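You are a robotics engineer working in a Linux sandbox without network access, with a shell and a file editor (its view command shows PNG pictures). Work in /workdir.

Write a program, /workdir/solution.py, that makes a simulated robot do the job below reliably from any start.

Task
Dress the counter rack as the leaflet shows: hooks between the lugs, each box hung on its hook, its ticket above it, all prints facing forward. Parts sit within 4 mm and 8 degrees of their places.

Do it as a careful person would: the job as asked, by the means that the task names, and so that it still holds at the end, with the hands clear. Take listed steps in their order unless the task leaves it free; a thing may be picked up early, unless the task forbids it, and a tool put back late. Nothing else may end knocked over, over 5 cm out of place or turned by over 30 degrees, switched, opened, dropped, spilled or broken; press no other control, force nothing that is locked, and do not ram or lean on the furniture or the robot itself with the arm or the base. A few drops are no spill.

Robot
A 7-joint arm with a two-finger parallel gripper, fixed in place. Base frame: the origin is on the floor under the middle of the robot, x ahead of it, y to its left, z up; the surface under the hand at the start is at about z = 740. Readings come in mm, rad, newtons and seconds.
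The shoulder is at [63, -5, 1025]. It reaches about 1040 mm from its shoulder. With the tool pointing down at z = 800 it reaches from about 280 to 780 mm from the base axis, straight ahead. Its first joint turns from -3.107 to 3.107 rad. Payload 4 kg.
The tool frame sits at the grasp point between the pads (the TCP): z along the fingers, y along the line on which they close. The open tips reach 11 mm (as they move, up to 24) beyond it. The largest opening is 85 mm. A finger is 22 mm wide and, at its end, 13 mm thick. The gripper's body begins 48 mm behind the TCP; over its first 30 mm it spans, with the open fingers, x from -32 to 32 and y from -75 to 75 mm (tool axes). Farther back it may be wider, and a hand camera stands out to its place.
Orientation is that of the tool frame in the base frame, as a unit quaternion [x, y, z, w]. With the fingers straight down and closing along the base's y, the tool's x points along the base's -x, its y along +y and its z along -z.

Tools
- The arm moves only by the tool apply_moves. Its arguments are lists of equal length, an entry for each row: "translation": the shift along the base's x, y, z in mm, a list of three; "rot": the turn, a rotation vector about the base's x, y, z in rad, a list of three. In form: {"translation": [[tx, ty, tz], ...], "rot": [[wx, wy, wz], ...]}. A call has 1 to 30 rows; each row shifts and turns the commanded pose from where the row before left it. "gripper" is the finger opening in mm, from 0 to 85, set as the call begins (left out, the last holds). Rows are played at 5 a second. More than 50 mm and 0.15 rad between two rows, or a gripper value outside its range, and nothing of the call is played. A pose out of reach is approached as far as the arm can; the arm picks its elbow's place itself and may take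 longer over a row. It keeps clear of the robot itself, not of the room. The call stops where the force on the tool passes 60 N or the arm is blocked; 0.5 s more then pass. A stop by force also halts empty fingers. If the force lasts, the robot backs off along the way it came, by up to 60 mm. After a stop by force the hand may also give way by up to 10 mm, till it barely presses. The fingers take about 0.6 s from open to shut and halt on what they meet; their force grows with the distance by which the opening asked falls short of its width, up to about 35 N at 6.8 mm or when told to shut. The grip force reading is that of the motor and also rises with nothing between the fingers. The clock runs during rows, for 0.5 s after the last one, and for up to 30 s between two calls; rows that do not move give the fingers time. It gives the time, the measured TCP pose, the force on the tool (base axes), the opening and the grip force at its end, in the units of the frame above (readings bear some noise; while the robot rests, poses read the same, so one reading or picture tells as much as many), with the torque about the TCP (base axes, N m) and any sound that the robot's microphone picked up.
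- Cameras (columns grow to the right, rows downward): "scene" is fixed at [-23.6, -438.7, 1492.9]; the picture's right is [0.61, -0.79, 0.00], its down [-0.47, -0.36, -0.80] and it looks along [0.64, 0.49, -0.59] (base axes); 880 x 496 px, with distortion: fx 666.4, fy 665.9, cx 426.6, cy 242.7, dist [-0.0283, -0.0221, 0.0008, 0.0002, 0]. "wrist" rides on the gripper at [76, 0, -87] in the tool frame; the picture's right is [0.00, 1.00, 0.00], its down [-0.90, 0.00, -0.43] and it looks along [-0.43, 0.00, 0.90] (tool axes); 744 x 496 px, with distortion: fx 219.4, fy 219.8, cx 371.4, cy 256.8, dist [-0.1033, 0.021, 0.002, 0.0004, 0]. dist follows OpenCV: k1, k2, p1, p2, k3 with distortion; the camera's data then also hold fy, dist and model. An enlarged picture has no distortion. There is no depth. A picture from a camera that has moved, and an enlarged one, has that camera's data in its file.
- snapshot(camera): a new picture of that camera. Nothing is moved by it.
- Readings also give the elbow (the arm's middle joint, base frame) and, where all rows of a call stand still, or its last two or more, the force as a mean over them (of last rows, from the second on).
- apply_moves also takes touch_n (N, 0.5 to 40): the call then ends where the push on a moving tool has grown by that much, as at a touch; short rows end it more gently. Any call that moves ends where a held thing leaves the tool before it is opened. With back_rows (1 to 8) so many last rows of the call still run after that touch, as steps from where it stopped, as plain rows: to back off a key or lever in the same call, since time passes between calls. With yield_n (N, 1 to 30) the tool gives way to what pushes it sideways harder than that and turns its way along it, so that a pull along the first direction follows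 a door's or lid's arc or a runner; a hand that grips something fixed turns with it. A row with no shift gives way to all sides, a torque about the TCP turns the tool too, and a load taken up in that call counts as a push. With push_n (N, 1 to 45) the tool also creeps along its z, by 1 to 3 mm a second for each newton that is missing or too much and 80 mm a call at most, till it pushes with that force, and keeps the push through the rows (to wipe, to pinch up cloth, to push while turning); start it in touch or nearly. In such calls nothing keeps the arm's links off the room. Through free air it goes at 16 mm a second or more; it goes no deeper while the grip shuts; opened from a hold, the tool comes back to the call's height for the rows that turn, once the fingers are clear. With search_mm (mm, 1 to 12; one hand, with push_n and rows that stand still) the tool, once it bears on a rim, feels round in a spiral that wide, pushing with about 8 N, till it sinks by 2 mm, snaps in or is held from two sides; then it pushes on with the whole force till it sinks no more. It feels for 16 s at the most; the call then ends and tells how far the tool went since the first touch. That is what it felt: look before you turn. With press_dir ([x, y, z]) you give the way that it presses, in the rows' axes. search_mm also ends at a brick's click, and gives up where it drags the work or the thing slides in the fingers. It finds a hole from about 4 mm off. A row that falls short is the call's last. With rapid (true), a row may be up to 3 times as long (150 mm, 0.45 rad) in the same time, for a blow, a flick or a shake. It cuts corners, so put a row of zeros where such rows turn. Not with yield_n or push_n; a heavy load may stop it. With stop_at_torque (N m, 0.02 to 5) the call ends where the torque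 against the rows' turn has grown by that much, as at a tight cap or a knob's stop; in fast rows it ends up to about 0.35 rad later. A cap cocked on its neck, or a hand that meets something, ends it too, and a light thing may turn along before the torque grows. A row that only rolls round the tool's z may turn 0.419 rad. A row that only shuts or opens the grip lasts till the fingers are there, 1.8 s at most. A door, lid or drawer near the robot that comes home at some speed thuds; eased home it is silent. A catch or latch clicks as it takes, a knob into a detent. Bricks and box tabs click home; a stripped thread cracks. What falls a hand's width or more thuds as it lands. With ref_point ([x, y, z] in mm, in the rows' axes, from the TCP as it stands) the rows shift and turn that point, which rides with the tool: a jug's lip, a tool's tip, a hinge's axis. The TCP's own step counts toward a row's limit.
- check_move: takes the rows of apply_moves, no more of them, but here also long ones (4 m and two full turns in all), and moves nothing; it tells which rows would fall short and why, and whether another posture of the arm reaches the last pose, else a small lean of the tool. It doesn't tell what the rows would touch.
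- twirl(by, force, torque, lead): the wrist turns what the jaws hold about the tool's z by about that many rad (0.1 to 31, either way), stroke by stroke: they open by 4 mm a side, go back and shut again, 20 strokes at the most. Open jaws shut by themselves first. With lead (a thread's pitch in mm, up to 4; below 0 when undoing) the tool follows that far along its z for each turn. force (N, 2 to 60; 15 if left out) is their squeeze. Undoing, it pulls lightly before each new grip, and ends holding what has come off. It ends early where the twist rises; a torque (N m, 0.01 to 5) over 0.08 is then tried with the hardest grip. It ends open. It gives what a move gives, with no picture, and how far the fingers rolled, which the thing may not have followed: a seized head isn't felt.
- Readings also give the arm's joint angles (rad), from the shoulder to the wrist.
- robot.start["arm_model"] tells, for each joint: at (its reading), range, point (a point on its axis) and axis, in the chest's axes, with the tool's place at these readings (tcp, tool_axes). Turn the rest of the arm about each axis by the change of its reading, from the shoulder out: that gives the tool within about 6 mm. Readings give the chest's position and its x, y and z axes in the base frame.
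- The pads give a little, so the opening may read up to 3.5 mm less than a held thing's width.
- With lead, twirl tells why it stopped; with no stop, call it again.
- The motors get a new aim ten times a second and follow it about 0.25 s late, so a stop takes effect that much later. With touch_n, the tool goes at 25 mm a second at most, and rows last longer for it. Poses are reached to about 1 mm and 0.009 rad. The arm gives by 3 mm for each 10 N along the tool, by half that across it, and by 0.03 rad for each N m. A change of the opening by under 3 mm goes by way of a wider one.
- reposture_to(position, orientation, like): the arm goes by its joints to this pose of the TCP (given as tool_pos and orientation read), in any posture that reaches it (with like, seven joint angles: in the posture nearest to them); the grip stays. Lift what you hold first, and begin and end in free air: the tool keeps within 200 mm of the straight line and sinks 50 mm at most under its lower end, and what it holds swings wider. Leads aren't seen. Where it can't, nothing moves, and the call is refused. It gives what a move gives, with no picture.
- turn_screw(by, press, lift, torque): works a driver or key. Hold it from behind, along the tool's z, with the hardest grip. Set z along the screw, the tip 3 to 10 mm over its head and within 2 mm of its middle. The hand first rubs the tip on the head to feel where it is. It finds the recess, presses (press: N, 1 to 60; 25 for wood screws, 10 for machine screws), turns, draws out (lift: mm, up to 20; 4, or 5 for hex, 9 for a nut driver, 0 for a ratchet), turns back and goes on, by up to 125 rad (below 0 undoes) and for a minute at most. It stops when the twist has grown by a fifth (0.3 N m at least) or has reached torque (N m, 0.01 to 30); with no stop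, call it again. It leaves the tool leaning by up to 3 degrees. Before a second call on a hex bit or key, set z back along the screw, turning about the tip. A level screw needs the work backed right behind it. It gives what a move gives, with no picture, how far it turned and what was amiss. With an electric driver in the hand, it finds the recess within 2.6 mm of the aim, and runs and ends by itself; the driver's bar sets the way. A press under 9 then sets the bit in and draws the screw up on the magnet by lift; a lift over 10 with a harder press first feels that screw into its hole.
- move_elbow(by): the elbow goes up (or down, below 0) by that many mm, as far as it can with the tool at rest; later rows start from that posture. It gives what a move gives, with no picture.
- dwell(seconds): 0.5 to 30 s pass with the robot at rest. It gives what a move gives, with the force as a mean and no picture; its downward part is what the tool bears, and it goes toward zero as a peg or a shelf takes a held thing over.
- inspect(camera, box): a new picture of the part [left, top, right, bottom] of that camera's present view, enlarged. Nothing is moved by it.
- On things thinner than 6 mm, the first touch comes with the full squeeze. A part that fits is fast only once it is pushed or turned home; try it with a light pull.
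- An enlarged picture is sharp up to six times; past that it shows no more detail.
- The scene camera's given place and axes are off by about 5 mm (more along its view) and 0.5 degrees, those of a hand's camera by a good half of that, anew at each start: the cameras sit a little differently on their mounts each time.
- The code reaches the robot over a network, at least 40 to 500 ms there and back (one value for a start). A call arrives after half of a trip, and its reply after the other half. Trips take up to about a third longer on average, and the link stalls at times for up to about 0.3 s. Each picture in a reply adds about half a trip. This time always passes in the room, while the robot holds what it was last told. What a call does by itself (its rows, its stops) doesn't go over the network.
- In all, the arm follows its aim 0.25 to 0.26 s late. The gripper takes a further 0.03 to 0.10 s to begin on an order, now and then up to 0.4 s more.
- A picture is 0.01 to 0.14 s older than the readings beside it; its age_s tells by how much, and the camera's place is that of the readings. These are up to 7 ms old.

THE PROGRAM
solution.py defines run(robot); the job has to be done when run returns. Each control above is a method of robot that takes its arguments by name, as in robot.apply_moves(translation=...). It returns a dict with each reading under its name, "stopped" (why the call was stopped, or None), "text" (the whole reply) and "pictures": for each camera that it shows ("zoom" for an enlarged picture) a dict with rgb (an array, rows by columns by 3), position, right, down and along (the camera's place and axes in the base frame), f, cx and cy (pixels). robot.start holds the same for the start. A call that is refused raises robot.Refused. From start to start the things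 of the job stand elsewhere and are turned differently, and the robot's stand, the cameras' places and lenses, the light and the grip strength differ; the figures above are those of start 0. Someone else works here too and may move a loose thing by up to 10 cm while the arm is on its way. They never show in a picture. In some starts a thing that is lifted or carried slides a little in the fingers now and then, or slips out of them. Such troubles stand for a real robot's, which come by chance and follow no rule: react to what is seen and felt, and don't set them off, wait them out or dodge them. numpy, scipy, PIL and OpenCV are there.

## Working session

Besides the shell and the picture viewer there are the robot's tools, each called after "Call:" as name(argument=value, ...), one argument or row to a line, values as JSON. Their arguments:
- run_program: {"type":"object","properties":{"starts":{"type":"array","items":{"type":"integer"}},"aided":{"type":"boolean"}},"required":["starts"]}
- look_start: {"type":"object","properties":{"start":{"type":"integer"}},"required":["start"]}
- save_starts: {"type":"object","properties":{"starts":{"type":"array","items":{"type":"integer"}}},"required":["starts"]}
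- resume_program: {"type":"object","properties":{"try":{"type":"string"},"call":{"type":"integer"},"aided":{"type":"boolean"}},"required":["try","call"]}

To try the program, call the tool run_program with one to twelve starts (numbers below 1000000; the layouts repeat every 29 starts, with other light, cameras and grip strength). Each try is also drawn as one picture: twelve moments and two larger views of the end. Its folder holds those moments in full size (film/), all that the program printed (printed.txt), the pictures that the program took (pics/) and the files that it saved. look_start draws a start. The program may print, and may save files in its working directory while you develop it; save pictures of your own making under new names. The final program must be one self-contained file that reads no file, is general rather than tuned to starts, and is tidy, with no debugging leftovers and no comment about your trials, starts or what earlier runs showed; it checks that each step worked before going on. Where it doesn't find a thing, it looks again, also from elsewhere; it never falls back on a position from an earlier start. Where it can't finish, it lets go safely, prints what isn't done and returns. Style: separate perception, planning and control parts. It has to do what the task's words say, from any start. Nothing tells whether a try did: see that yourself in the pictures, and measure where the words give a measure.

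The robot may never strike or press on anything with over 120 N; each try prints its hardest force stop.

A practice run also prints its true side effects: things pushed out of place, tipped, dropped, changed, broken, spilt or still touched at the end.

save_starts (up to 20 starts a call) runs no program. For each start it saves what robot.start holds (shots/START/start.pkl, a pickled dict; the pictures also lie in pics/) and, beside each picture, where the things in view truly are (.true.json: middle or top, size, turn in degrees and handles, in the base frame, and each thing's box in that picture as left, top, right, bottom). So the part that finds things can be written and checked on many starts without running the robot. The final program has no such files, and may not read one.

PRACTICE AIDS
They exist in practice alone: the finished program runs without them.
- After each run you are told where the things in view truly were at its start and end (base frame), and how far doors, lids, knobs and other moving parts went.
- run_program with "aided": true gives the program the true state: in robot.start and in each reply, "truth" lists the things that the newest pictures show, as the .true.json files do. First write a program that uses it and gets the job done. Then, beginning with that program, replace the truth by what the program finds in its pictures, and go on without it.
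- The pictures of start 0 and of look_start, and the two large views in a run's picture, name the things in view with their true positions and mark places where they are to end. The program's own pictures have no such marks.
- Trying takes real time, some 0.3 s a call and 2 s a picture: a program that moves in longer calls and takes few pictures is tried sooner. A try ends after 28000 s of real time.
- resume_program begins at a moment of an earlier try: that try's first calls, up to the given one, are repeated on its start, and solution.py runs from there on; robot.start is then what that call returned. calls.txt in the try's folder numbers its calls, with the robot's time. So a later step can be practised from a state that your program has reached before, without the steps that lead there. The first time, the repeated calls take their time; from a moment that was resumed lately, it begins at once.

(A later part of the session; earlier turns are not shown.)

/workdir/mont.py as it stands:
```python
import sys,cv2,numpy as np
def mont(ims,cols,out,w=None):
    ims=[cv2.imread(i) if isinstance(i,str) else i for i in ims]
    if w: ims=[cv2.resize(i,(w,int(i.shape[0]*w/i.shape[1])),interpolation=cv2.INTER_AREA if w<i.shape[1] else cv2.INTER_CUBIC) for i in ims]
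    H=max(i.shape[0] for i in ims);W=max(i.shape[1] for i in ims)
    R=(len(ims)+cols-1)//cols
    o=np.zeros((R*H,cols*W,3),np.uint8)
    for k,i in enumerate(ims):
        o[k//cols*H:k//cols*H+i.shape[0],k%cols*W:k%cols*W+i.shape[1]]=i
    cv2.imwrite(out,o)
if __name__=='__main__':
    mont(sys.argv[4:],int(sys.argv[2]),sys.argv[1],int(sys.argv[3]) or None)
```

```bash
cd /workdir; d=$(ls -d runs/* | tail -1); echo $d; cat $d/printed.txt | cut -c1-200; python3 - <<E
import pickle,cv2
from mont import mont
L=pickle.load(open('$d/log.pkl','rb'))
for i,l in enumerate(L): print(i,l['name'],l['pic']['f'],l['pic']['rgb'].shape)
mont([l['pic']['rgb'][:,:,::-1] for l in L if l['name']=='hook'],2,'tmp/a.png')
E
```

```text
runs/006_start0
go [640. 316. 885.] err [ 0.  -0.1 -1. ] [0.    0.004 0.   ] q [0.449, 1.002, -0.143, 0.766, 0.12, 1.382, 2.592] F [0.5, 0.5, 0.8] gap 85.1 None []
go [554.8 316.  880.2] err [-0.16 -0.7   0.3 ] [ 0.0013 -0.0029  0.0025] q [1.061, 0.628, 0.417, 1.827, 0.574, 0.319, 1.859] F [-0.6, 0.2, 0.9] gap 85.1 None []
go [581.5 307.5 886.4] err [ 0.98 -0.32 -0.11] [ 0.0019 -0.0029  0.0027] q [0.042, 0.773, -0.752, 1.55, 0.665, 0.705, 2.93] F [0.0, 0.5, 0.2] gap 85.1 None []
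go [590.  210.4 863.7] err [-3.6  46.52 10.38] [-0.1204  0.0491 -0.3831] q [-0.349, 1.571, -1.934, 1.609, 1.571, 1.449, 3.061] F [0.2, 0.5, -0.6] gap 85.1 None []
go [587.1 318.9 887.1] err [ -1.02 -61.68 -13.01] [ 0.3131  0.0896 -1.1632] q [-0.347, 1.569, -1.932, 1.609, 1.569, 1.449, 3.06] F [0.5, -0.2, -1.2] gap 85.1 None []
go [594.  316.  875.5] err [ -7.94 -58.8   -1.42] [ 0.2836  0.2254 -1.9405] q [-0.347, 1.569, -1.932, 1.609, 1.569, 1.449, 3.06] F [0.2, 0.1, 0.0] gap 85.1 None []
go [ 560  200 1030] err [ -0.4 -37.2 -33.3] [ 0.5838  0.2516 -1.8868] q [-0.422, 1.557, -2.374, 1.733, 1.59, 1.841, 3.056] F [0.1, 0.3, 0.4] gap 85.1 None []
go [ 650.   45. 1015.] err [-90.6 116.8 -19.2] [ 0.5838  0.2539 -1.8866] q [-0.4, 1.58, -2.41, 1.735, 1.614, 1.883, 3.056] F [-0.2, -0.2, -1.0] gap 85.1 None []
go [680.  45. 985.] err [-119.6  116.7    9.9] [ 0.5838  0.2539 -1.8866] q [-0.382, 1.597, -2.44, 1.733, 1.635, 1.915, 3.06] F [0.6, -0.1, -0.8] gap 85.1 None []
go [685.9  59.1 995. ] err [-119.36  117.06    9.9 ] [ 0.5891 -0.2337 -1.888 ] q [-0.379, 1.216, -1.988, 1.822, 1.639, 1.714, 2.084] F [-0.5, 0.2, -0.3] gap 85.1 None []
go [700.  65. 995.] err [-119.5  117.6    9.9] [ 0.2568 -0.5791 -1.8901] q [-0.094, 0.946, -1.496, 1.527, 1.449, 1.735, 1.403] F [-0.5, 0.3, -0.3] gap 85.1 None []
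go [714.1  59.1 995. ] err [-119.54  118.06    9.2 ] [-0.2258 -0.589  -1.8858] q [0.25, 0.906, -0.881, 0.979, 1.068, 1.85, 1.082] F [-0.7, 0.1, 0.2] gap 85.1 None []
go [ 760.   45. 1015.] err [-139.6  124.1    0.4] [-0.4985 -0.3368 -1.5358] q [0.468, 1.054, -0.202, 0.379, 0.625, 2.058, 1.164] F [0.6, -0.3, 0.5] gap 85.1 None []
go [720.  45. 985.] err [-140.6  124.     0.6] [-0.4984 -0.339  -1.5356] q [0.449, 0.906, -0.244, 0.796, 0.571, 1.85, 0.972] F [-0.1, 0.2, 0.6] gap 85.1 None []
go [655.   45.  978.6] err [-1.403e+02  1.231e+02 -2.000e-02] [ 0.6094 -0.3371 -1.497 ] q [0.803, 0.494, -0.01, 1.74, 0.869, 1.148, 0.082] F [0.7, -0.3, -0.3] gap 85.1 None []
go [561.4  45.  988.2] err [-1.4014e+02  1.2280e+02 -1.0000e-02] [ 0.6096 -0.3354 -1.4912] q [0.934, 0.368, -0.066, 1.92, 0.827, 1.223, -0.072] F [-0.2, -0.5, 0.1] gap 85.1 None []
go [ 600  260 1000] err [-141.8  123.4    0.4] [ 0.8243 -0.0962 -1.4327] q [1.115, 0.635, -0.129, 1.461, 0.948, 1.326, 0.028] F [0.9, 0.2, -0.4] gap 85.1 None []
go [ 645.2  430.  1013.4] err [-148.61   98.1    -2.09] [ 0.9597 -0.2944 -1.2582] q [1.236, 1.318, 0.03, 0.047, 0.942, 1.929, 0.4] F [0.1, -0.2, 1.3] gap 85.1 None []
go [ 560  100 1000] err [-148.9   97.5   -2.8] [ 0.0776 -0.2869 -1.5794] q [0.709, 0.361, -0.244, 1.735, 0.606, 1.3, 0.635] F [-0.5, -0.4, 0.6] gap 85.1 None []
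go [542.  151.6 900. ] err [-148.1    98.76   -3.7 ] [ 0.0161 -0.5681 -1.5031] q [0.738, 0.538, -0.384, 1.874, 0.805, 1.082, 1.054] F [-0.4, -0.2, 0.5] gap 85.1 None []
go [558.8  76.1 905.3] err [-146.8    98.07   -2.26] [-0.0028  0.451  -1.5435] q [-0.899, 0.941, -1.464, 2.197, 0.843, 0.532, 2.782] F [-0.9, 0.0, -0.8] gap 85.1 None []
go [ 500   60 1000] err [-147.3   98.4   -2.4] [-0.2279 -0.5166 -1.5027] q [0.281, 0.387, -0.831, 1.824, 0.653, 1.477, 0.867] F [-0.2, -0.5, 0.6] gap 85.1 None []
go [398.8 -41.3 886.6] err [-146.76   97.82   -2.1 ] [ 0.2832 -0.3496 -1.5467] q [0.876, 0.325, -0.265, 2.435, 0.691, 0.965, -0.426] F [-0.8, -0.2, 0.6] gap 85.1 None []
go [445.  -67.1 898.5] err [-182.18  118.3   -11.08] [ 0.4633 -0.5157 -2.7413] q [0.546, 0.337, -0.73, 2.527, 0.899, 1.016, -0.346] F [0.1, -0.5, -0.6] gap 85.1 None []
go [ 500 -150 1000] err [-182.5  118.4  -11.3] [-0.4305 -0.9505 -2.6247] q [0.148, 0.333, -0.452, 2.002, 0.595, 1.501, 0.068] F [-0.1, -0.4, 0.4] gap 85.1 None []
go [ 577.8 -233.5  910.3] err [-182.48  118.51  -11.66] [ 0.7684 -0.042  -2.7208] q [-0.576, 0.284, -0.707, 2.339, 1.127, 0.679, -0.077] F [0.2, 1.0, -0.9] gap 85.1 None []
go [ 600 -200 1000] err [-181.2  119.   -11.9] [-0.6848 -0.789  -2.6249] q [-0.051, 0.574, -0.398, 1.6, 0.648, 1.662, 0.12] F [0.3, 0.8, 0.6] gap 85.1 None []
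go [ 692.4 -222.9  902.2] err [-181.48  118.62  -11.76] [-0.177  -0.5273 -2.7699] q [-0.12, 0.82, -0.208, 1.292, 0.452, 1.513, -0.358] F [0.3, -1.0, -0.8] gap 85.1 None []
Traceback (most recent call last):
  File "solution.py", line 88, in run
    a.view(C,-24,20,(0,0,130),50,'ticket')
    ~~~~~~^^^^^^^^^^^^^^^^^^^^^^^^^^^^^^^^
  File "solution.py", line 46, in view
    s.zoom(P,half,name)
    ~~~~~~^^^^^^^^^^^^^
  File "solution.py", line 35, in zoom
    r=s.r.inspect(camera='wrist',box=[int(round(b)) for b in box])
Refused: 9129 is not a number from 0 to 744
Traceback (most recent call last):
  File "<stdin>", line 3, in <module>
FileNotFoundError: [Errno 2] No such file or directory: 'runs/006_start0/log.pkl'
```

View /workdir/tmp/a.png

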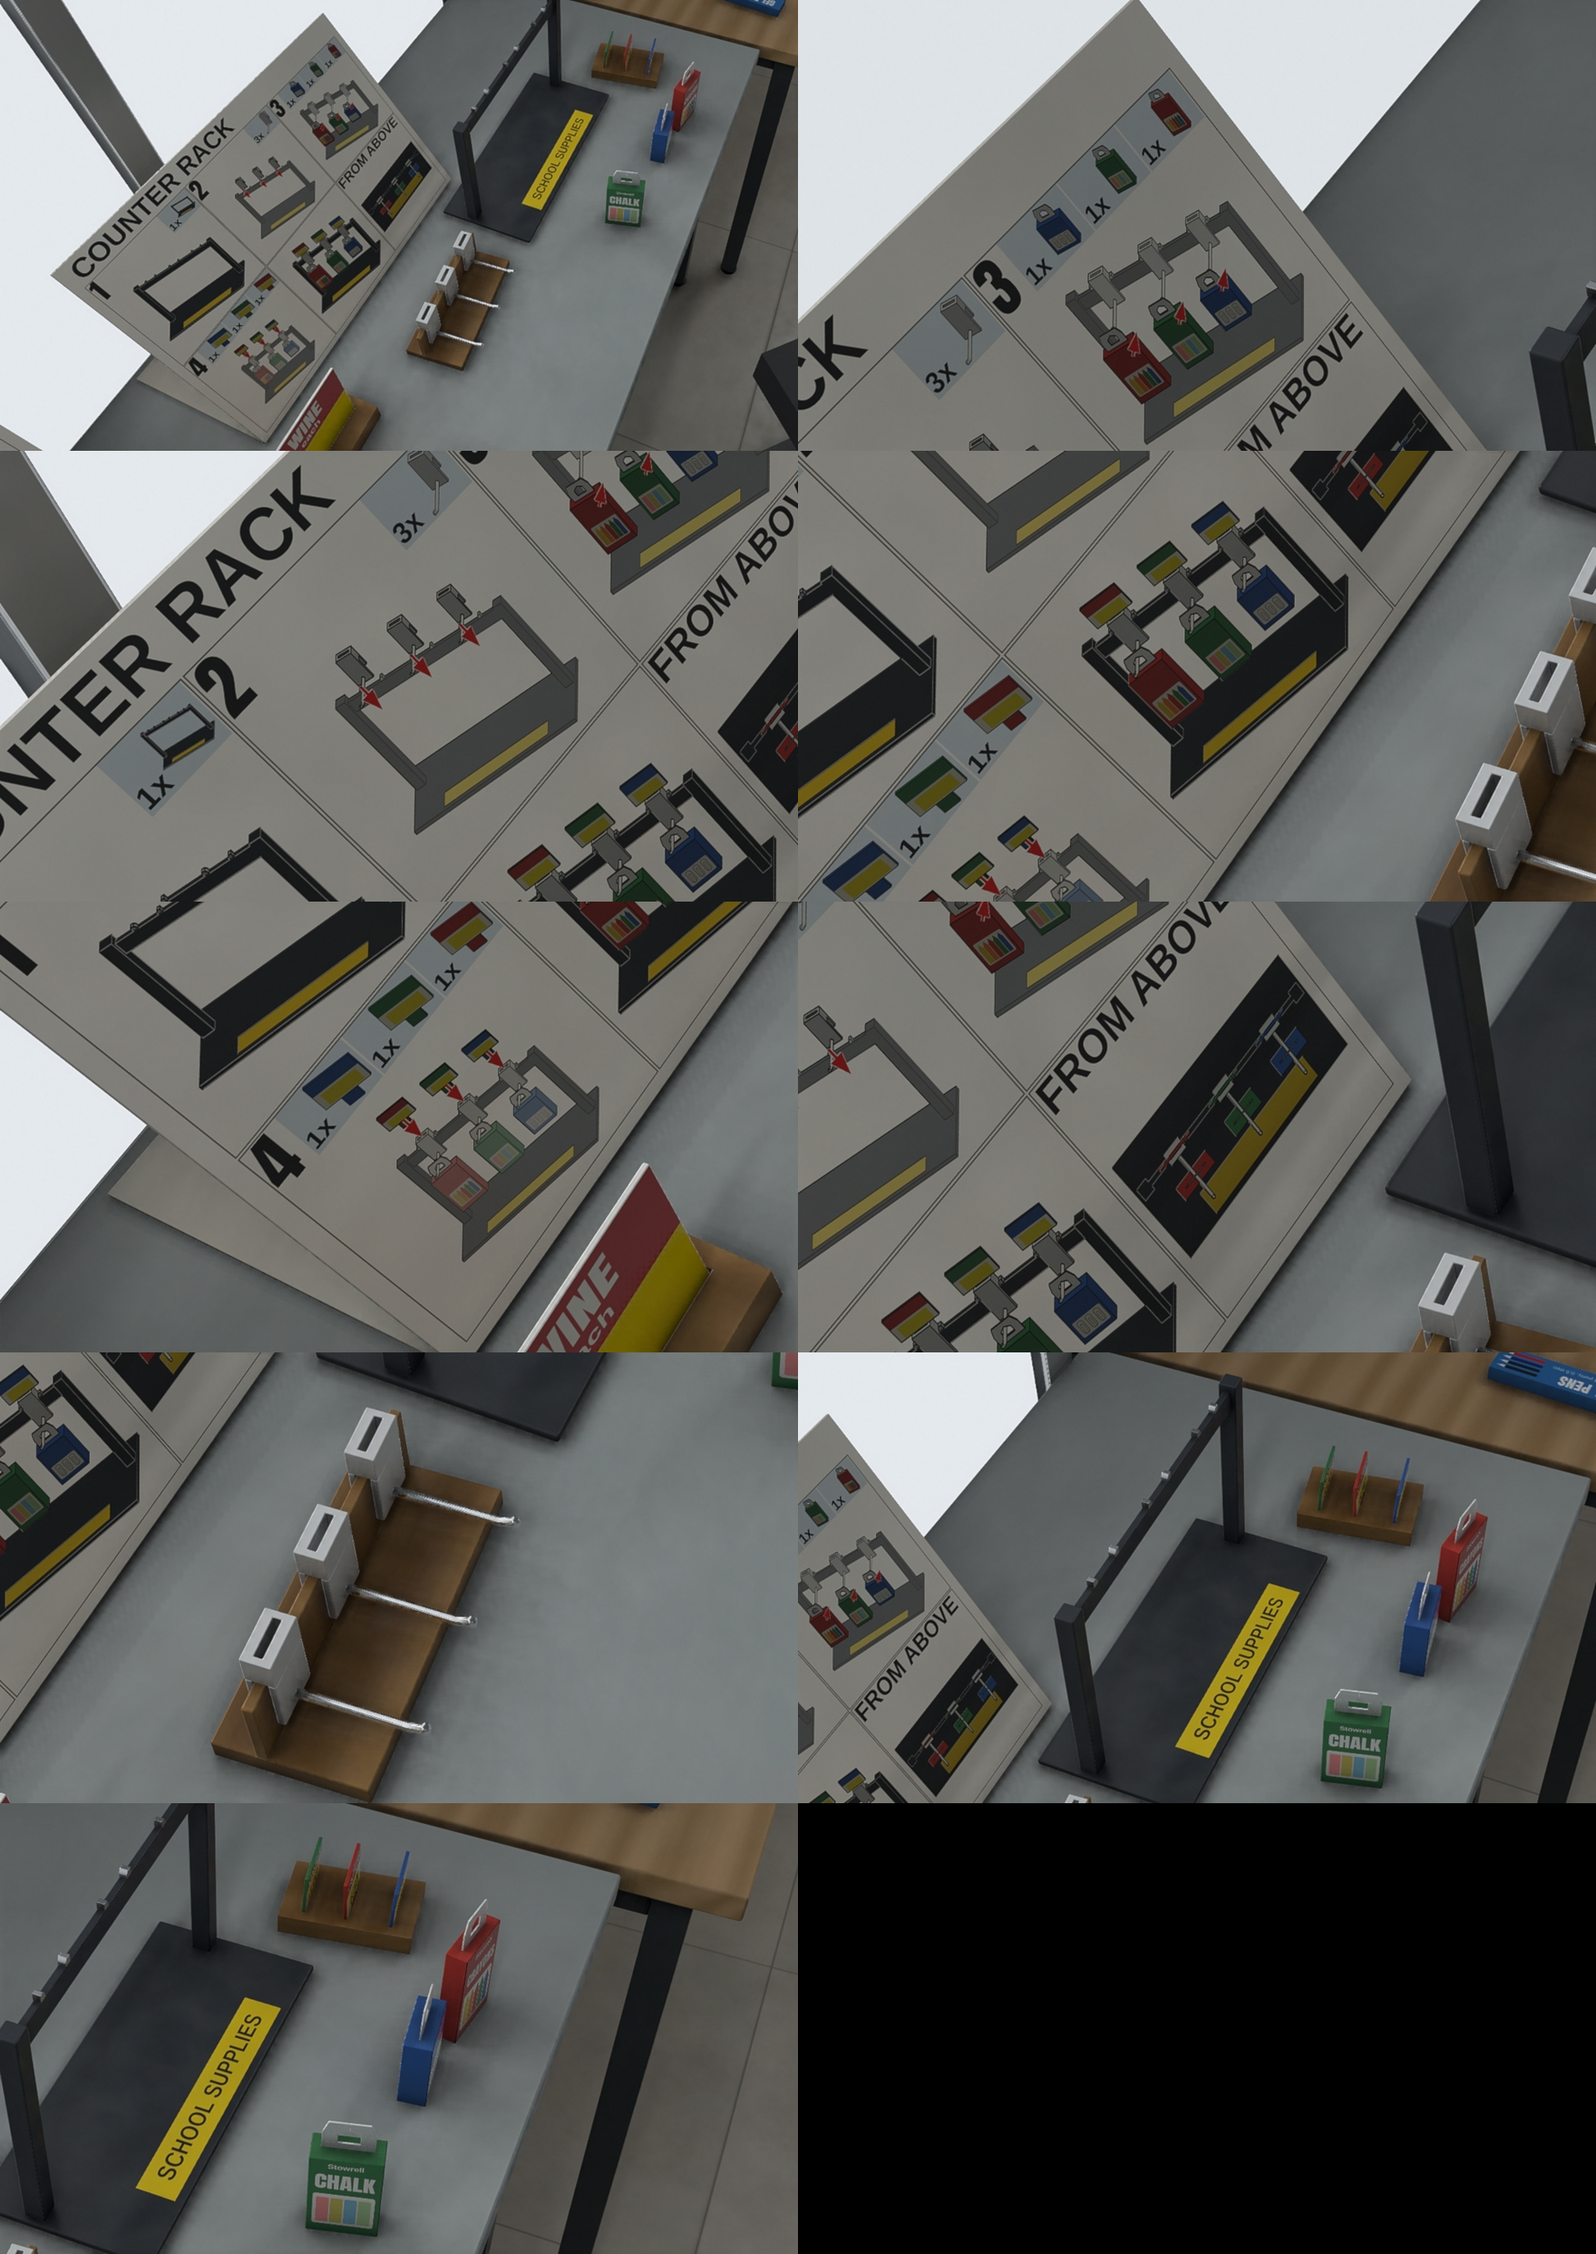

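```bash
cd /workdir; rm tmp/a.png; cat > lib0.py <<'E'
import numpy as np, cv2, pickle, time
from scipy.spatial.transform import Rotation as Rot
def tool_R(heading,tilt=0.0,side=1):
    c,s,ct,st=np.cos(heading),np.sin(heading),np.cos(tilt),np.sin(tilt)
    z=np.array([c*st,s*st,-ct]); x=side*np.array([c*ct,s*ct,st])
    return np.column_stack([x,np.cross(z,x),z])
def rodr(w): return cv2.Rodrigues(np.asarray(w,float))[0]
def rvec(R): return Rot.from_matrix(R).as_rotvec()
class Kin:
    def __init__(s,start):
        m=start['arm_model']; c=np.array(start['chest position']); A=np.array(start['chest axes']).T
        s.at=np.array(m['at']); s.lo,s.hi=np.array(m['range']).T
        s.pt=np.array(m['point'])@A.T+c; s.ax=np.array(m['axis'])@A.T; s.ax/=np.linalg.norm(s.ax,axis=1)[:,None]
        s.p0=A@m['tcp']+c; s.R0=A@np.array(m['tool_axes']).T
    def fk(s,q):
        R=np.eye(3); t=np.zeros(3); P=np.empty((7,3)); A=np.empty((7,3))
        for i in range(7):
            P[i]=R@s.pt[i]+t; A[i]=R@s.ax[i]
            R=R@rodr(s.ax[i]*(q[i]-s.at[i])); t=P[i]-R@s.pt[i]
        p=R@s.p0+t
        return p,R@s.R0,np.vstack([np.cross(A,p-P).T/300,A.T]),P
    def ik(s,p,R,q,free=(0,1,3,4,5,6),n=40):
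        q=np.array(q,float); free=list(free)
        for _ in range(n):
            pp,RR,J,_=s.fk(q); e=np.r_[(p-pp)/300,rvec(R@RR.T)]
            if e@e<1e-6: return q
            J=J[:,free]; d=J.T@np.linalg.solve(J@J.T+(1e-4+0.02*min(e@e,1))*np.eye(6),e)
            q[free]+=d*min(1,0.5/np.abs(d).max()); q[3]=max(q[3],0.02)
        return None
    def postures(s,p,R):
        out=[]; az=np.arctan2(p[1]-s.pt[0][1],p[0]-s.pt[0][0])
        q0=np.array([-az,0.6,0,1.3,0,1.2,0.]); 
        if s.ax[0][2]>0: q0[0]=az
        Rr=s.fk(q0)[1]; x=Rr.T@R[:,0]; sg=np.sign(s.fk(q0)[2][3:,6]@Rr[:,2]); q0[6]=sg*np.arctan2(x[1],x[0])
        q0=s.ik(p,R,q0)
        if q0 is None: return out
        for sign in (1,-1):
            q=q0.copy()
            for j3 in np.arange(0 if sign>0 else 1,7)*0.2*sign:
                q[2]=j3; q=s.ik(p,R,q)
                if q is None: break
                w=(q+np.pi)%(2*np.pi)-np.pi
                m=np.minimum(w-s.lo,s.hi-w)
                if m.min()>0.05: out.append((j3**2+np.sum(np.maximum(0,0.45-m)**2)*8+8*max(0,0.4-abs(w[5]))**2,w))
        return sorted(out,key=lambda a:a[0])
class Arm:
    def __init__(s,robot):
        s.r=robot; s.last=robot.start; s.sync(); s.log=[]; s.kin=Kin(robot.start)
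    def sync(s):
        s.p=np.array(s.last['tool_pos'],float); s.R=Rot.from_quat(s.last['orientation']).as_matrix()
    def rows(s,p,R,step=45,rs=0.14):
        d=np.array(p,float)-s.p; w=Rot.from_matrix(R@s.R.T).as_rotvec()
        n=max(1,int(np.ceil(max(np.linalg.norm(d)/step,np.linalg.norm(w)/rs))))
        return [list(map(float,d/n))]*n,[list(map(float,w/n))]*n
    def report(s,tag):
        e=np.array(s.last['tool_pos'])-s.p; er=Rot.from_matrix(Rot.from_quat(s.last['orientation']).as_matrix()@s.R.T).as_rotvec()
        print(tag,s.last['t'],np.round(s.p,1),'err',e.round(1),er.round(3),'q',np.round(s.last['joint angles'],2),'F',s.last['contact_force'],s.last['finger_gap'],s.last['stopped'])
        if s.last['stopped'] or np.linalg.norm(e)>5 or np.linalg.norm(er)>.03: s.sync(); print(s.last['text'])
    def go(s,p,R=None,step=45,rs=0.14,**k):
        R=s.R if R is None else R
        T,W=s.rows(p,R,step,rs)
        for i in range(0,len(T),30):
            s.last=s.r.apply_moves(translation=T[i:i+30],rot=W[i:i+30],**k)
            if s.last['stopped']: break
        s.p=np.array(p,float); s.R=R; s.report('go')
        return s.last
    def jump(s,p,R):
        P=s.kin.postures(np.array(p,float),R)
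        if not P: print('NO POSTURE',p); return False
        try: s.last=s.r.reposture_to(position=list(map(float,p)),orientation=list(map(float,Rot.from_matrix(R).as_quat())),like=list(map(float,P[0][1])))
        except s.r.Refused as e: print('REFUSED',p,e,P[0][1].round(2)); return False
        s.p=np.array(p,float); s.R=R; print('   like',P[0][1].round(2)); s.report('jump'); return True
    def zoom(s,P,half,name=''):
        R=Rot.from_quat(s.last['orientation']).as_matrix(); p=np.array(s.last['tool_pos'])
        Rc=R@np.array([[0,1,0],[-.9021,0,-.4314],[-.4314,0,.9021]]).T; pc=p+R@np.array([76,0,-87.])
        x=(np.array(P)-pc)@Rc; c=s.r.start['pictures']['wrist']
        a=x[:2]/x[2]; r2=a@a; a=a*(1+c['dist'][0]*r2+c['dist'][1]*r2*r2)
        u=a*c['f']+[c['cx'],c['cy']]; h=c['f']*half/x[2]
        box=[max(0,u[0]-h*1.5),max(0,u[1]-h),min(744,u[0]+h*1.5),min(496,u[1]+h)]
        r=s.r.inspect(camera='wrist',box=[int(round(b)) for b in box])
        s.log.append(dict(name=name,box=box,pic=r['pictures']['zoom'],state={k:v for k,v in s.last.items() if k!='pictures'}))
        return r
    def snap(s,name=''):
        r=s.r.snapshot(camera='wrist')
        s.log.append(dict(name=name,pic=r['pictures']['wrist'],state={k:v for k,v in s.last.items() if k!='pictures'}))
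        return r
    def save(s): pickle.dump(s.log,open('log.pkl','wb'))
    def view(s,P,heading,tilt,side,off=(30,0,90),half=50,name='',snap=False):
        R=tool_R(np.radians(heading),np.radians(tilt),side); p=np.array(P,float)-R@np.array(off,float)
        up=p.copy(); up[2]=max(p[2],1010)
        if s.p[2]<1010: s.go([s.p[0],s.p[1],1010])
        if not s.jump(up,R): return
        if up[2]>p[2]: s.go(p,R)
        s.last=s.r.dwell(seconds=0.8)
        s.zoom(P,half,name)
        if snap: s.snap(name+'_full')
        s.save()
E
cat lib0.py > solution.py; cat >> solution.py <<'E'
def run(robot):
    a=Arm(robot)
    H=[590,316,795]
    a.view(H,0,25,1,(20,0,70),40,'hook',True)
    a.view(H,0,40,-1,(20,0,90),40,'hook')
    a.view(H,45,20,-1,(20,0,90),40,'hook')
    a.view([590,262,790],94,45,-1,(0,0,110),40,'hook')
    a.view(H,135,15,-1,(20,0,90),40,'hook')
    a.view(H,180,10,-1,(-10,0,80),40,'hook')
    B=[700,45,925]
    a.view(B,0,25,1,(40,0,110),110,'rack',True)
    a.view(B,0,20,1,(10,0,60),35,'rack')
    a.view(B,-45,20,1,(20,0,70),50,'rack')
    a.view(B,90,10,-1,(20,0,70),50,'rack',True)
    a.view(B,45,20,-1,(20,0,70),50,'rack')
    a.view(B,0,15,-1,(60,0,90),110,'rack',True)
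    a.view(B,0,45,-1,(0,0,70),35,'rack')
    a.view([690,45,835],0,40,-1,(0,0,200),130,'rack')
    a.view([850,430,870],10,55,-1,(0,0,250),140,'leaflet')
    a.zoom([825,295,800],60,'leaflet_above')
    a.zoom([825,430,800],60,'leaflet_done')
    C=[522,117,810]
    a.view(C,-48,30,-1,(0,0,110),60,'chalk')
    a.view(C,132,30,-1,(0,0,110),60,'chalk')
    a.zoom([522,117,835],25,'chalk_tab')
    a.view(C,132,25,1,(0,0,80),45,'chalk')
    C=[448,-50,800]
    a.view(C,-10,30,-1,(0,0,100),55,'clip')
    a.zoom([448,-50,817],25,'clip_tab')
    a.view(C,80,10,-1,(0,0,100),55,'clip')
    C=[618,-196,815]
    a.view(C,43,30,-1,(0,0,110),65,'crayon')
    a.zoom([618,-196,843],25,'crayon_tab')
    a.view(C,-47,30,-1,(0,0,110),65,'crayon')
    C=[733,-241,780]
    a.view(C,-24,25,-1,(0,0,150),50,'ticket')
    a.view(C,-24,25,1,(10,0,100),50,'ticket')
    a.view(C,-70,30,-1,(20,0,130),50,'ticket')
    a.save()
E
python3 - <<'E'
exec(open('lib0.py').read())
st=pickle.load(open('shots/0/start.pkl','rb')); k=Kin(st)
for p,h,t,sd in [([700,45,950],0,25,1),([700,45,950],0,25,-1),([763,-255,785],-24,25,1),([500,0,800],180,25,1)]:
    t0=time.time(); P=k.postures(np.array(p,float),tool_R(np.radians(h),np.radians(t),sd)); print(time.time()-t0,[(round(c,2),q.round(2)) for c,q in P[:2]])
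for s in (1,2,3):
    s1=pickle.load(open(f'shots/{s}/start.pkl','rb')); print(k.fk(s1['arm_model']['at'])[0]-s1['tool_pos'])
E
```

```text
0.02942347526550293 [(np.float64(0.0), array([ 0.09,  0.58,  0.  ,  1.47,  0.06,  0.66, -0.12])), (np.float64(0.04), array([ 0.21,  0.59,  0.2 ,  1.47, -0.13,  0.66,  0.02]))]
0.029369592666625977 [(np.float64(0.29), array([-0.15,  0.62, -0.4 ,  1.45,  0.45,  0.7 ,  2.73])), (np.float64(0.36), array([-0.26,  0.67, -0.6 ,  1.45,  0.64,  0.76,  2.6 ]))]
0.029055118560791016 [(np.float64(0.0), array([-0.34,  1.02,  0.  ,  1.15,  0.07,  0.53, -0.14])), (np.float64(0.04), array([-0.24,  1.02,  0.2 ,  1.16, -0.24,  0.54,  0.07]))]
0.028495073318481445 [(np.float64(0.63), array([ 0.31,  0.97,  0.6 ,  1.39, -0.42,  1.38, -2.79])), (np.float64(0.63), array([-0.31,  1.  , -0.6 ,  1.35,  0.44,  1.38,  2.79]))]
[ 0.02159707  0.17369062 -0.13984592]
[ 0.09679187 -0.15502758 -0.0820703 ]
[ 0.05017232  0.05566988 -0.12668191]
```

Call:
run_program(
  starts=[0],
  aided=true,
)

```text
start 0: the program ran to its end; ended at 240 s after 124 calls; force stops 0; side effects: none; picture: runs/007_start0/film.png
truly, at the start (base frame, mm): display hook middle [578.0, 370.0, 787.0], turned -86.0 degrees; crayon box middle [618.0, -196.0, 797.0], turned -47.0 degrees; hook ticket middle [733.0, -241.0, 770.0], turned -114.0 degrees; display hook middle [581.0, 316.0, 787.0], turned -86.0 degrees; chalk box middle [522.0, 117.0, 793.0], turned 42.0 degrees; hook ticket middle [763.0, -255.0, 770.0], turned -114.0 degrees; display hook middle [585.0, 262.0, 787.0], turned -86.0 degrees; paper clip box middle [448.0, -50.0, 784.0], turned -100.0 degrees; hook ticket middle [698.0, -226.0, 770.0], turned -114.0 degrees; hook holder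 middle [600.0, 317.0, 768.0], turned -86.0 degrees; number two tile middle [480.0, 527.0, 776.0], turned -90.0 degrees; number one tile middle [552.0, 553.0, 776.0], turned -90.0 degrees; number five tile middle [480.0, 579.0, 776.0], turned -90.0 degrees; number nine tile middle [552.0, 605.0, 776.0], turned -90.0 degrees; number three tile middle [480.0, 631.0, 776.0], turned -90.0 degrees; tile holder middle [516.0, 605.0, 750.0], turned -90.0 degrees
truly, at the end (base frame, mm): display hook middle [578.0, 370.0, 787.0], turned -86.0 degrees; crayon box middle [618.0, -196.0, 797.0], turned -47.0 degrees; hook ticket middle [733.0, -241.0, 770.0], turned -114.0 degrees; display hook middle [581.0, 316.0, 787.0], turned -86.0 degrees; chalk box middle [522.0, 117.0, 793.0], turned 42.0 degrees; hook ticket middle [763.0, -255.0, 770.0], turned -114.0 degrees; display hook middle [585.0, 262.0, 787.0], turned -86.0 degrees; paper clip box middle [448.0, -50.0, 784.0], turned -100.0 degrees; hook ticket middle [698.0, -226.0, 770.0], turned -114.0 degrees; ticket holder middle [731.0, -241.0, 749.0], turned -114.0 degrees; counter rack middle [669.0, 45.0, 835.0], turned -90.0 degrees; pen carton middle [465.0, -445.0, 748.0], turned -6.0 degrees
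 [-0.5  0.5  0.4] [-0.001  0.001  0.001] q [-0.28  0.24  0.04  1.71 -0.19  1.22 -1.36] F [1.1, -0.8, -0.4] 85.1 None
   like [-0.7   0.58  0.    1.31 -0.55  1.23 -1.51]
jump 191.1 [ 577.8 -233.5 1010. ] err [-0.2 -0.3 -0.6] [ 0.002  0.003 -0.001] q [-0.68  0.58  0.04  1.31 -0.57  1.24 -1.5 ] F [0.2, 0.1, -0.6] 85.1 None
go 192.3 [ 577.8 -233.5  910.3] err [ 0.3  1.  -0.1] [0.002 0.    0.001] q [-0.69  0.68  0.01  1.47 -0.64  1.02 -1.34] F [0.2, 0.3, -0.2] 85.1 None
go 195.5 [ 577.8 -233.5 1010. ] err [ 0.1 -0.1  1.2] [ 0.001  0.    -0.002] q [-0.68  0.58  0.03  1.31 -0.57  1.24 -1.5 ] F [-0.4, 0.1, 0.4] 85.1 None
   like [-0.11  0.33  0.    1.71  0.5   0.75  2.12]
jump 206.7 [ 580.5 -155.8 1010. ] err [0.  0.6 0.4] [ 0.001 -0.    -0.004] q [-0.13  0.34 -0.03  1.71  0.52  0.76  2.1 ] F [0.3, 0.0, 0.3] 85.1 None
go 207.9 [ 580.5 -155.8  910.3] err [ 0.   0.3 -0.6] [ 0.001 -0.    -0.004] q [-0.03  0.48  0.11  1.87  0.66  0.47  1.89] F [-0.2, -0.4, 0.6] 85.1 None
go 210.8 [ 580.5 -155.8 1010. ] err [ 0.5 -0.4 -0.8] [ 0.001 -0.    -0.004] q [-0.12  0.34 -0.02  1.71  0.51  0.75  2.11] F [0.2, -0.2, 0.6] 85.1 None
   like [-0.65  0.63 -0.6   1.3   0.54  0.92  2.69]
jump 213.2 [ 675.1 -215.2 1010. ] err [ 0.   0.2 -0.1] [-0.001 -0.005 -0.002] q [-0.65  0.63 -0.61  1.31  0.55  0.91  2.68] F [-0.7, -0.3, 1.3] 85.1 None
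go 214.5 [ 675.1 -215.2  915.9] err [ 0.1  0.7 -0.2] [ 0.002 -0.001 -0.001] q [-0.62  0.71 -0.52  1.46  0.65  0.68  2.57] F [-0.3, -0.5, -0.7] 85.1 None
go 217.3 [ 675.1 -215.2 1010. ] err [ 0.5 -0.4  0.2] [ 0.003  0.001 -0.002] q [-0.65  0.63 -0.61  1.3   0.55  0.92  2.68] F [0.3, -0.4, 0.0] 85.1 None
   like [-0.32  0.58  0.    1.27  0.05  0.86 -0.12]
jump 226.2 [ 686.1 -220.1 1010. ] err [-0.4  0.4 -0.1] [-0.004 -0.002 -0.001] q [-0.31  0.58  0.02  1.27  0.04  0.85 -0.12] F [0.0, -0.1, 0.5] 85.1 None
go 227.8 [ 686.1 -220.1  866.4] err [ 0.4  0.4 -0.1] [-0.004 -0.002 -0.001] q [-0.3   0.74  0.04  1.48  0.05  0.48 -0.14] F [-0.5, 0.5, 0.5] 85.1 None
go 230.8 [ 686.1 -220.1 1010. ] err [-0.   0.3 -0.6] [ 0.003  0.001 -0.002] q [-0.31  0.58  0.02  1.27  0.03  0.86 -0.11] F [0.1, -0.6, -1.0] 85.1 None
   like [-0.09  0.78  0.    0.94  0.5   1.23  1.88]
jump 237.4 [ 716.7 -196.2 1010. ] err [ 0.1  0.2 -0.4] [-0.003  0.002 -0.001] q [-0.09  0.78 -0.02  0.94  0.52  1.23  1.87] F [-0.3, 0.8, 0.0] 85.1 None
go 238.8 [ 716.7 -196.2  902.6] err [-0.1 -0.1  1.7] [-0.003  0.002 -0.001] q [-0.08  0.86  0.01  1.13  0.56  1.    1.73] F [-0.7, 0.2, -0.3] 85.1 None
```

```bash
cd /workdir; d=$(ls -d runs/* | tail -1); echo $d; grep -v '^go' $d/printed.txt | cut -c1-170 | head -50; python3 - <<E
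import pickle,cv2
from mont import mont
L=pickle.load(open('$d/log.pkl','rb'))
print([(i,l['name'],l['pic']['f']) for i,l in enumerate(L)])
mont([l['pic']['rgb'][:,:,::-1] for l in L if l['name']=='hook'],2,'tmp/a.png')
E
```

```text
runs/007_start0
   like [ 0.73  0.44  0.    1.5   0.37  0.9  -0.92]
jump 10.5 [ 542.3  316.  1010. ] err [ 0.1  0.2 -0.1] [-0.004  0.001 -0.001] q [ 0.75  0.44  0.03  1.5   0.35  0.9  -0.91] F [0.4, 0.4, 0.4] 85.1 None
   like [0.83 0.39 0.   1.73 0.84 0.69 1.73]
jump 23.7 [ 547.5  316.  1010. ] err [0.1 0.3 0.4] [-0.001  0.    -0.004] q [ 0.82  0.39 -0.01  1.73  0.85  0.69  1.72] F [0.0, 0.3, 0.3] 85.1 None
   like [ 0.6   0.5   0.2   1.37 -0.26  0.96 -2.68]
jump 41.4 [ 581.5  307.5 1010. ] err [ 0.2 -0.3 -0.1] [-0.005 -0.003  0.004] q [ 0.62  0.5   0.22  1.37 -0.27  0.96 -2.67] F [-0.7, 0.0, 0.4] 85.1 None
   like [-0.06  0.68  0.    1.3  -0.8   1.38 -1.19]
jump 50.6 [ 595.4  184.4 1010. ] err [ 0.3  0.3 -0.1] [ 0.002 -0.002  0.001] q [-0.07  0.68 -0.01  1.3  -0.79  1.37 -1.19] F [0.1, -0.3, -0.3] 85.1 None
   like [ 0.41  0.9   0.    0.6  -0.25  1.73 -1.22]
jump 57.8 [ 592.8  313.2 1010. ] err [-0.4  0.4 -0.1] [-0.002  0.    -0.003] q [ 0.41  0.9   0.    0.61 -0.25  1.73 -1.23] F [-0.1, 1.0, -0.3] 85.1 None
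NO POSTURE [ 613.73993174  316.         1010.        ]
   like [ 0.1   0.35  0.    1.65  0.07  0.71 -0.14]
jump 66.0 [ 617.3   45.  1010. ] err [-0.3  0.4  0.3] [-0.002 -0.003  0.002] q [ 0.08  0.35 -0.03  1.66  0.09  0.71 -0.16] F [0.0, -0.3, -0.8] 85.1 None
   like [ 0.09  0.51  0.    1.36  0.04  0.93 -0.1 ]
jump 71.0 [ 670.1   45.  1010. ] err [0.4 0.1 0.5] [ 0.     0.003 -0.002] q [ 0.09  0.51  0.    1.35  0.04  0.94 -0.1 ] F [-0.3, -0.4, 0.3] 85.1 None
   like [ 0.27  0.63  0.    1.15  0.32  1.21 -1.15]
jump 78.1 [ 669.8   75.2 1010. ] err [ 0.  -0.2  0.2] [0.004 0.002 0.003] q [ 0.27  0.63 -0.    1.14  0.32  1.21 -1.14] F [-0.6, 0.4, 0.1] 85.1 None
   like [-0.    0.89  0.    0.6  -0.17  1.65 -1.58]
jump 83.7 [ 700.    52.5 1010. ] err [-0.2 -0.3  0.1] [-0.003 -0.001 -0.002] q [-0.    0.89 -0.01  0.61 -0.16  1.65 -1.58] F [1.2, -0.1, -0.6] 85.1 None
   like [-0.06  0.65  0.    1.11 -0.28  1.16 -2.21]
jump 89.8 [ 696.4   41.4 1010. ] err [ 0.1 -0.3 -0.8] [ 0.002 -0.    -0.003] q [-0.04  0.65  0.04  1.12 -0.31  1.16 -2.19] F [-1.1, -0.1, 0.0] 85.1 None
   like [-0.15  0.8  -0.6   0.85  0.49  1.33  2.84]
jump 108.3 [ 734.7   45.  1027.5] err [-0.1 -0.3  0.5] [ 0.002 -0.001  0.   ] q [-0.16  0.8  -0.61  0.86  0.5   1.33  2.84] F [0.0, 0.1, 0.1] 85.1 None
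   like [-0.19  0.34 -0.4   1.92  1.13  0.25  1.98]
jump 114.1 [ 650.5   45.  1010. ] err [ 0.3  0.1 -0.5] [ 0.    -0.002  0.   ] q [-0.17  0.34 -0.37  1.92  1.12  0.24  1.99] F [0.4, 0.9, -0.1] 85.1 None
   like [-0.03  0.15 -0.2   2.09  0.55  0.25  2.5 ]
jump 121.0 [ 561.4   45.  1010. ] err [0.1 0.5 0. ] [-0.001 -0.004  0.002] q [-0.05  0.15 -0.22  2.1   0.59  0.24  2.46] F [-0.1, -0.1, 0.1] 85.1 None
   like [0.8  0.59 0.   1.61 1.41 0.51 1.36]
jump 128.4 [ 648.3  394.4 1013.4] err [-0.2  0.1  0. ] [-0.     0.002  0.004] q [0.8  0.58 0.   1.61 1.41 0.5  1.36] F [-0.4, 0.5, -0.1] 85.1 None
   like [0.7  0.34 0.   1.7  0.58 1.15 1.35]
jump 133.6 [ 485.2  157.9 1010. ] err [ 0.   0.2 -0.3] [ 0.003 -0.    -0.   ] q [ 0.67  0.35 -0.04  1.7   0.59  1.16  1.34] F [-0.5, 0.5, -0.1] 85.1 None
   like [-0.15  0.78 -0.2   0.95 -0.25  1.77 -0.86]
jump 144.8 [ 558.8   76.1 1010. ] err [-0.2 -0.3 -0.2] [-0.001 -0.    -0.002] q [-0.14  0.78 -0.17  0.96 -0.27  1.77 -0.85] F [-0.4, 0.0, 0.6] 85.1 None
   like [-0.01  0.68  0.    1.09 -0.32  1.67  2.33]
jump 159.1 [ 544.6   91.9 1010. ] err [0.2 0.  0. ] [-0.002 -0.001  0.001] q [-0.    0.68  0.01  1.09 -0.32  1.68  2.33] F [0.1, -0.7, -0.3] 85.1 None
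   like [ 0.42 -0.24  0.4   2.31  0.35  0.55  2.7 ]
jump 167.3 [ 398.8  -41.3 1010. ] err [-0.1 -0.5  0. ] [ 0.002 -0.004 -0.003] q [ 0.41 -0.24  0.39  2.32  0.35  0.55  2.7 ] F [-0.3, 0.4, 0.1] 85.1 None
t: 169.2
tool_pos: [399.4, -41.7, 913.1]
orientation: [0.086, 0.962, -0.022, 0.259]
contact_force: [0.4, -0.2, 0.5]
wrist_torque: [0.02, -0.01, -0.02]
finger_gap: 85.1
grasp_force: 0.2
joint angles: [0.297, 0.031, 0.401, 2.541, 0.468, 0.052, 2.604]
elbow: [75.7, 1.0, 1444.5]
out of reach, approached as far as the arm can: row 3 (row 3: joint 4 at its end (1 is at the shoulder); short by 28.0 mm and 0.0 rad)
joints allow a turn about the tool's z of: [5.934, -1.396]
chest position: [0.1, 0.1, 1024.7]
chest axes: [[1.0, 0.0, 0.0], [0.0, 1.0, 0.0], [0.0, 0.0, 1.0]]
[(0, 'hook', 998.1), (1, 'hook_full', 219.4), (2, 'hook', 1111.6), (3, 'hook', 1112.4), (4, 'hook', 1283.2), (5, 'hook', 1112.4), (6, 'rack', 381.5), (7, 'rack_full', 219.4), (8, 'rack', 1112.4), (9, 'rack', 786.8), (10, 'rack', 792.0), (11, 'rack_full', 219.4), (12, 'rack', 792.0), (13, 'rack', 327.0), (14, 'rack_full', 219.4), (15, 'rack', 1228.5), (16, 'rack', 508.9), (17, 'leaflet', 546.6), (18, 'leaflet_above', 1067.3), (19, 'leaflet_done', 1242.5), (20, 'chalk', 838.7), (21, 'chalk', 843.2), (22, 'chalk_tab', 1932.9), (23, 'chalk', 991.7), (24, 'clip', 943.5), (25, 'clip_tab', 2020.8), (26, 'clip', 879.5), (27, 'crayon', 768.5), (28, 'crayon_tab', 1909.1), (29, 'crayon', 772.8), (30, 'ticket', 1189.9), (31, 'ticket', 948.1), (32, 'ticket', 1059.3)]
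```

View /workdir/tmp/a.png

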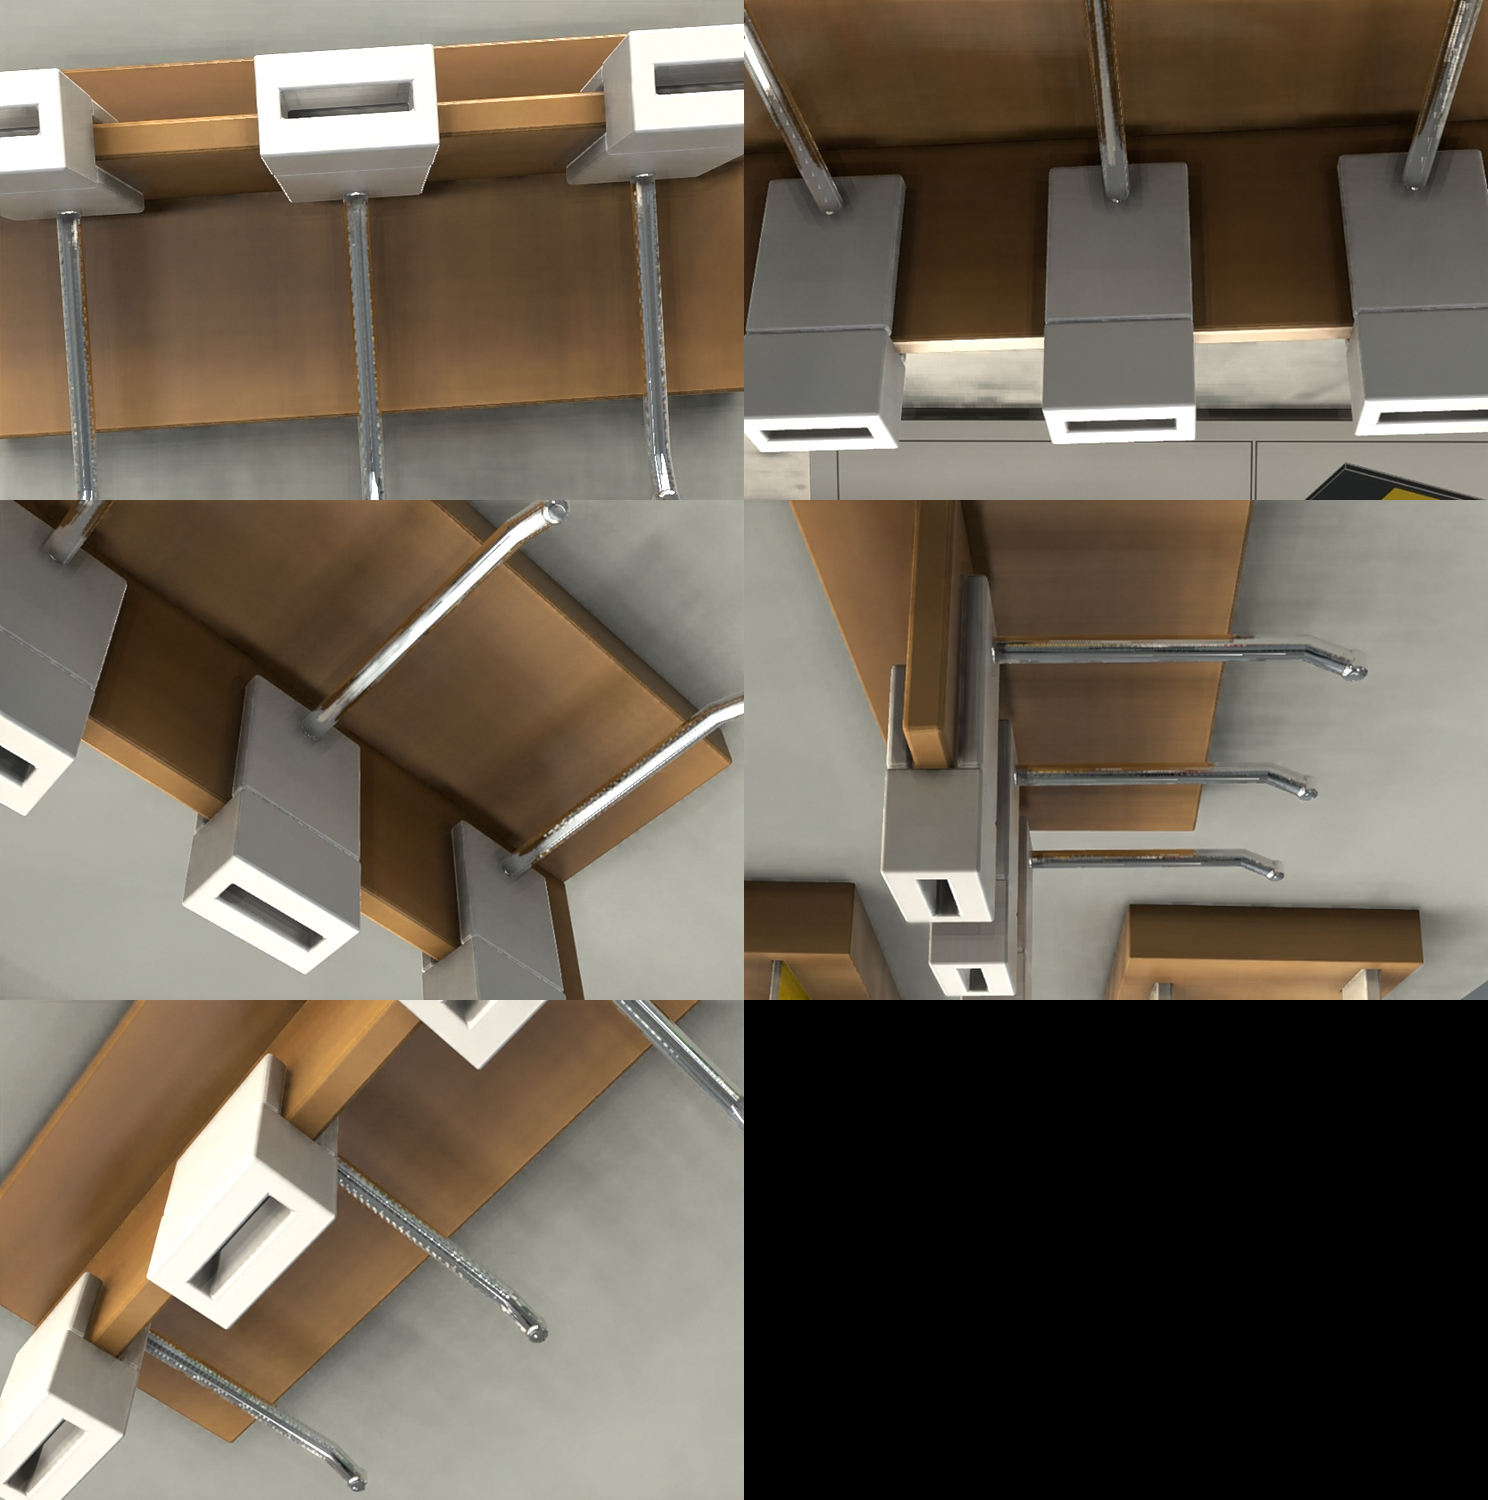

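```bash
cd /workdir; python3 - <<E
import pickle,cv2
from mont import mont
L=pickle.load(open('runs/007_start0/log.pkl','rb'))
mont([L[i]['pic']['rgb'][:,:,::-1] for i in (7,8,9,15,16,18)],2,'tmp/a.png')
mont([L[i]['pic']['rgb'][:,:,::-1] for i in (20,21,23,24,27,28,30,31,32)],3,'tmp/b.png',600)
E
```

```text
(no output)
```

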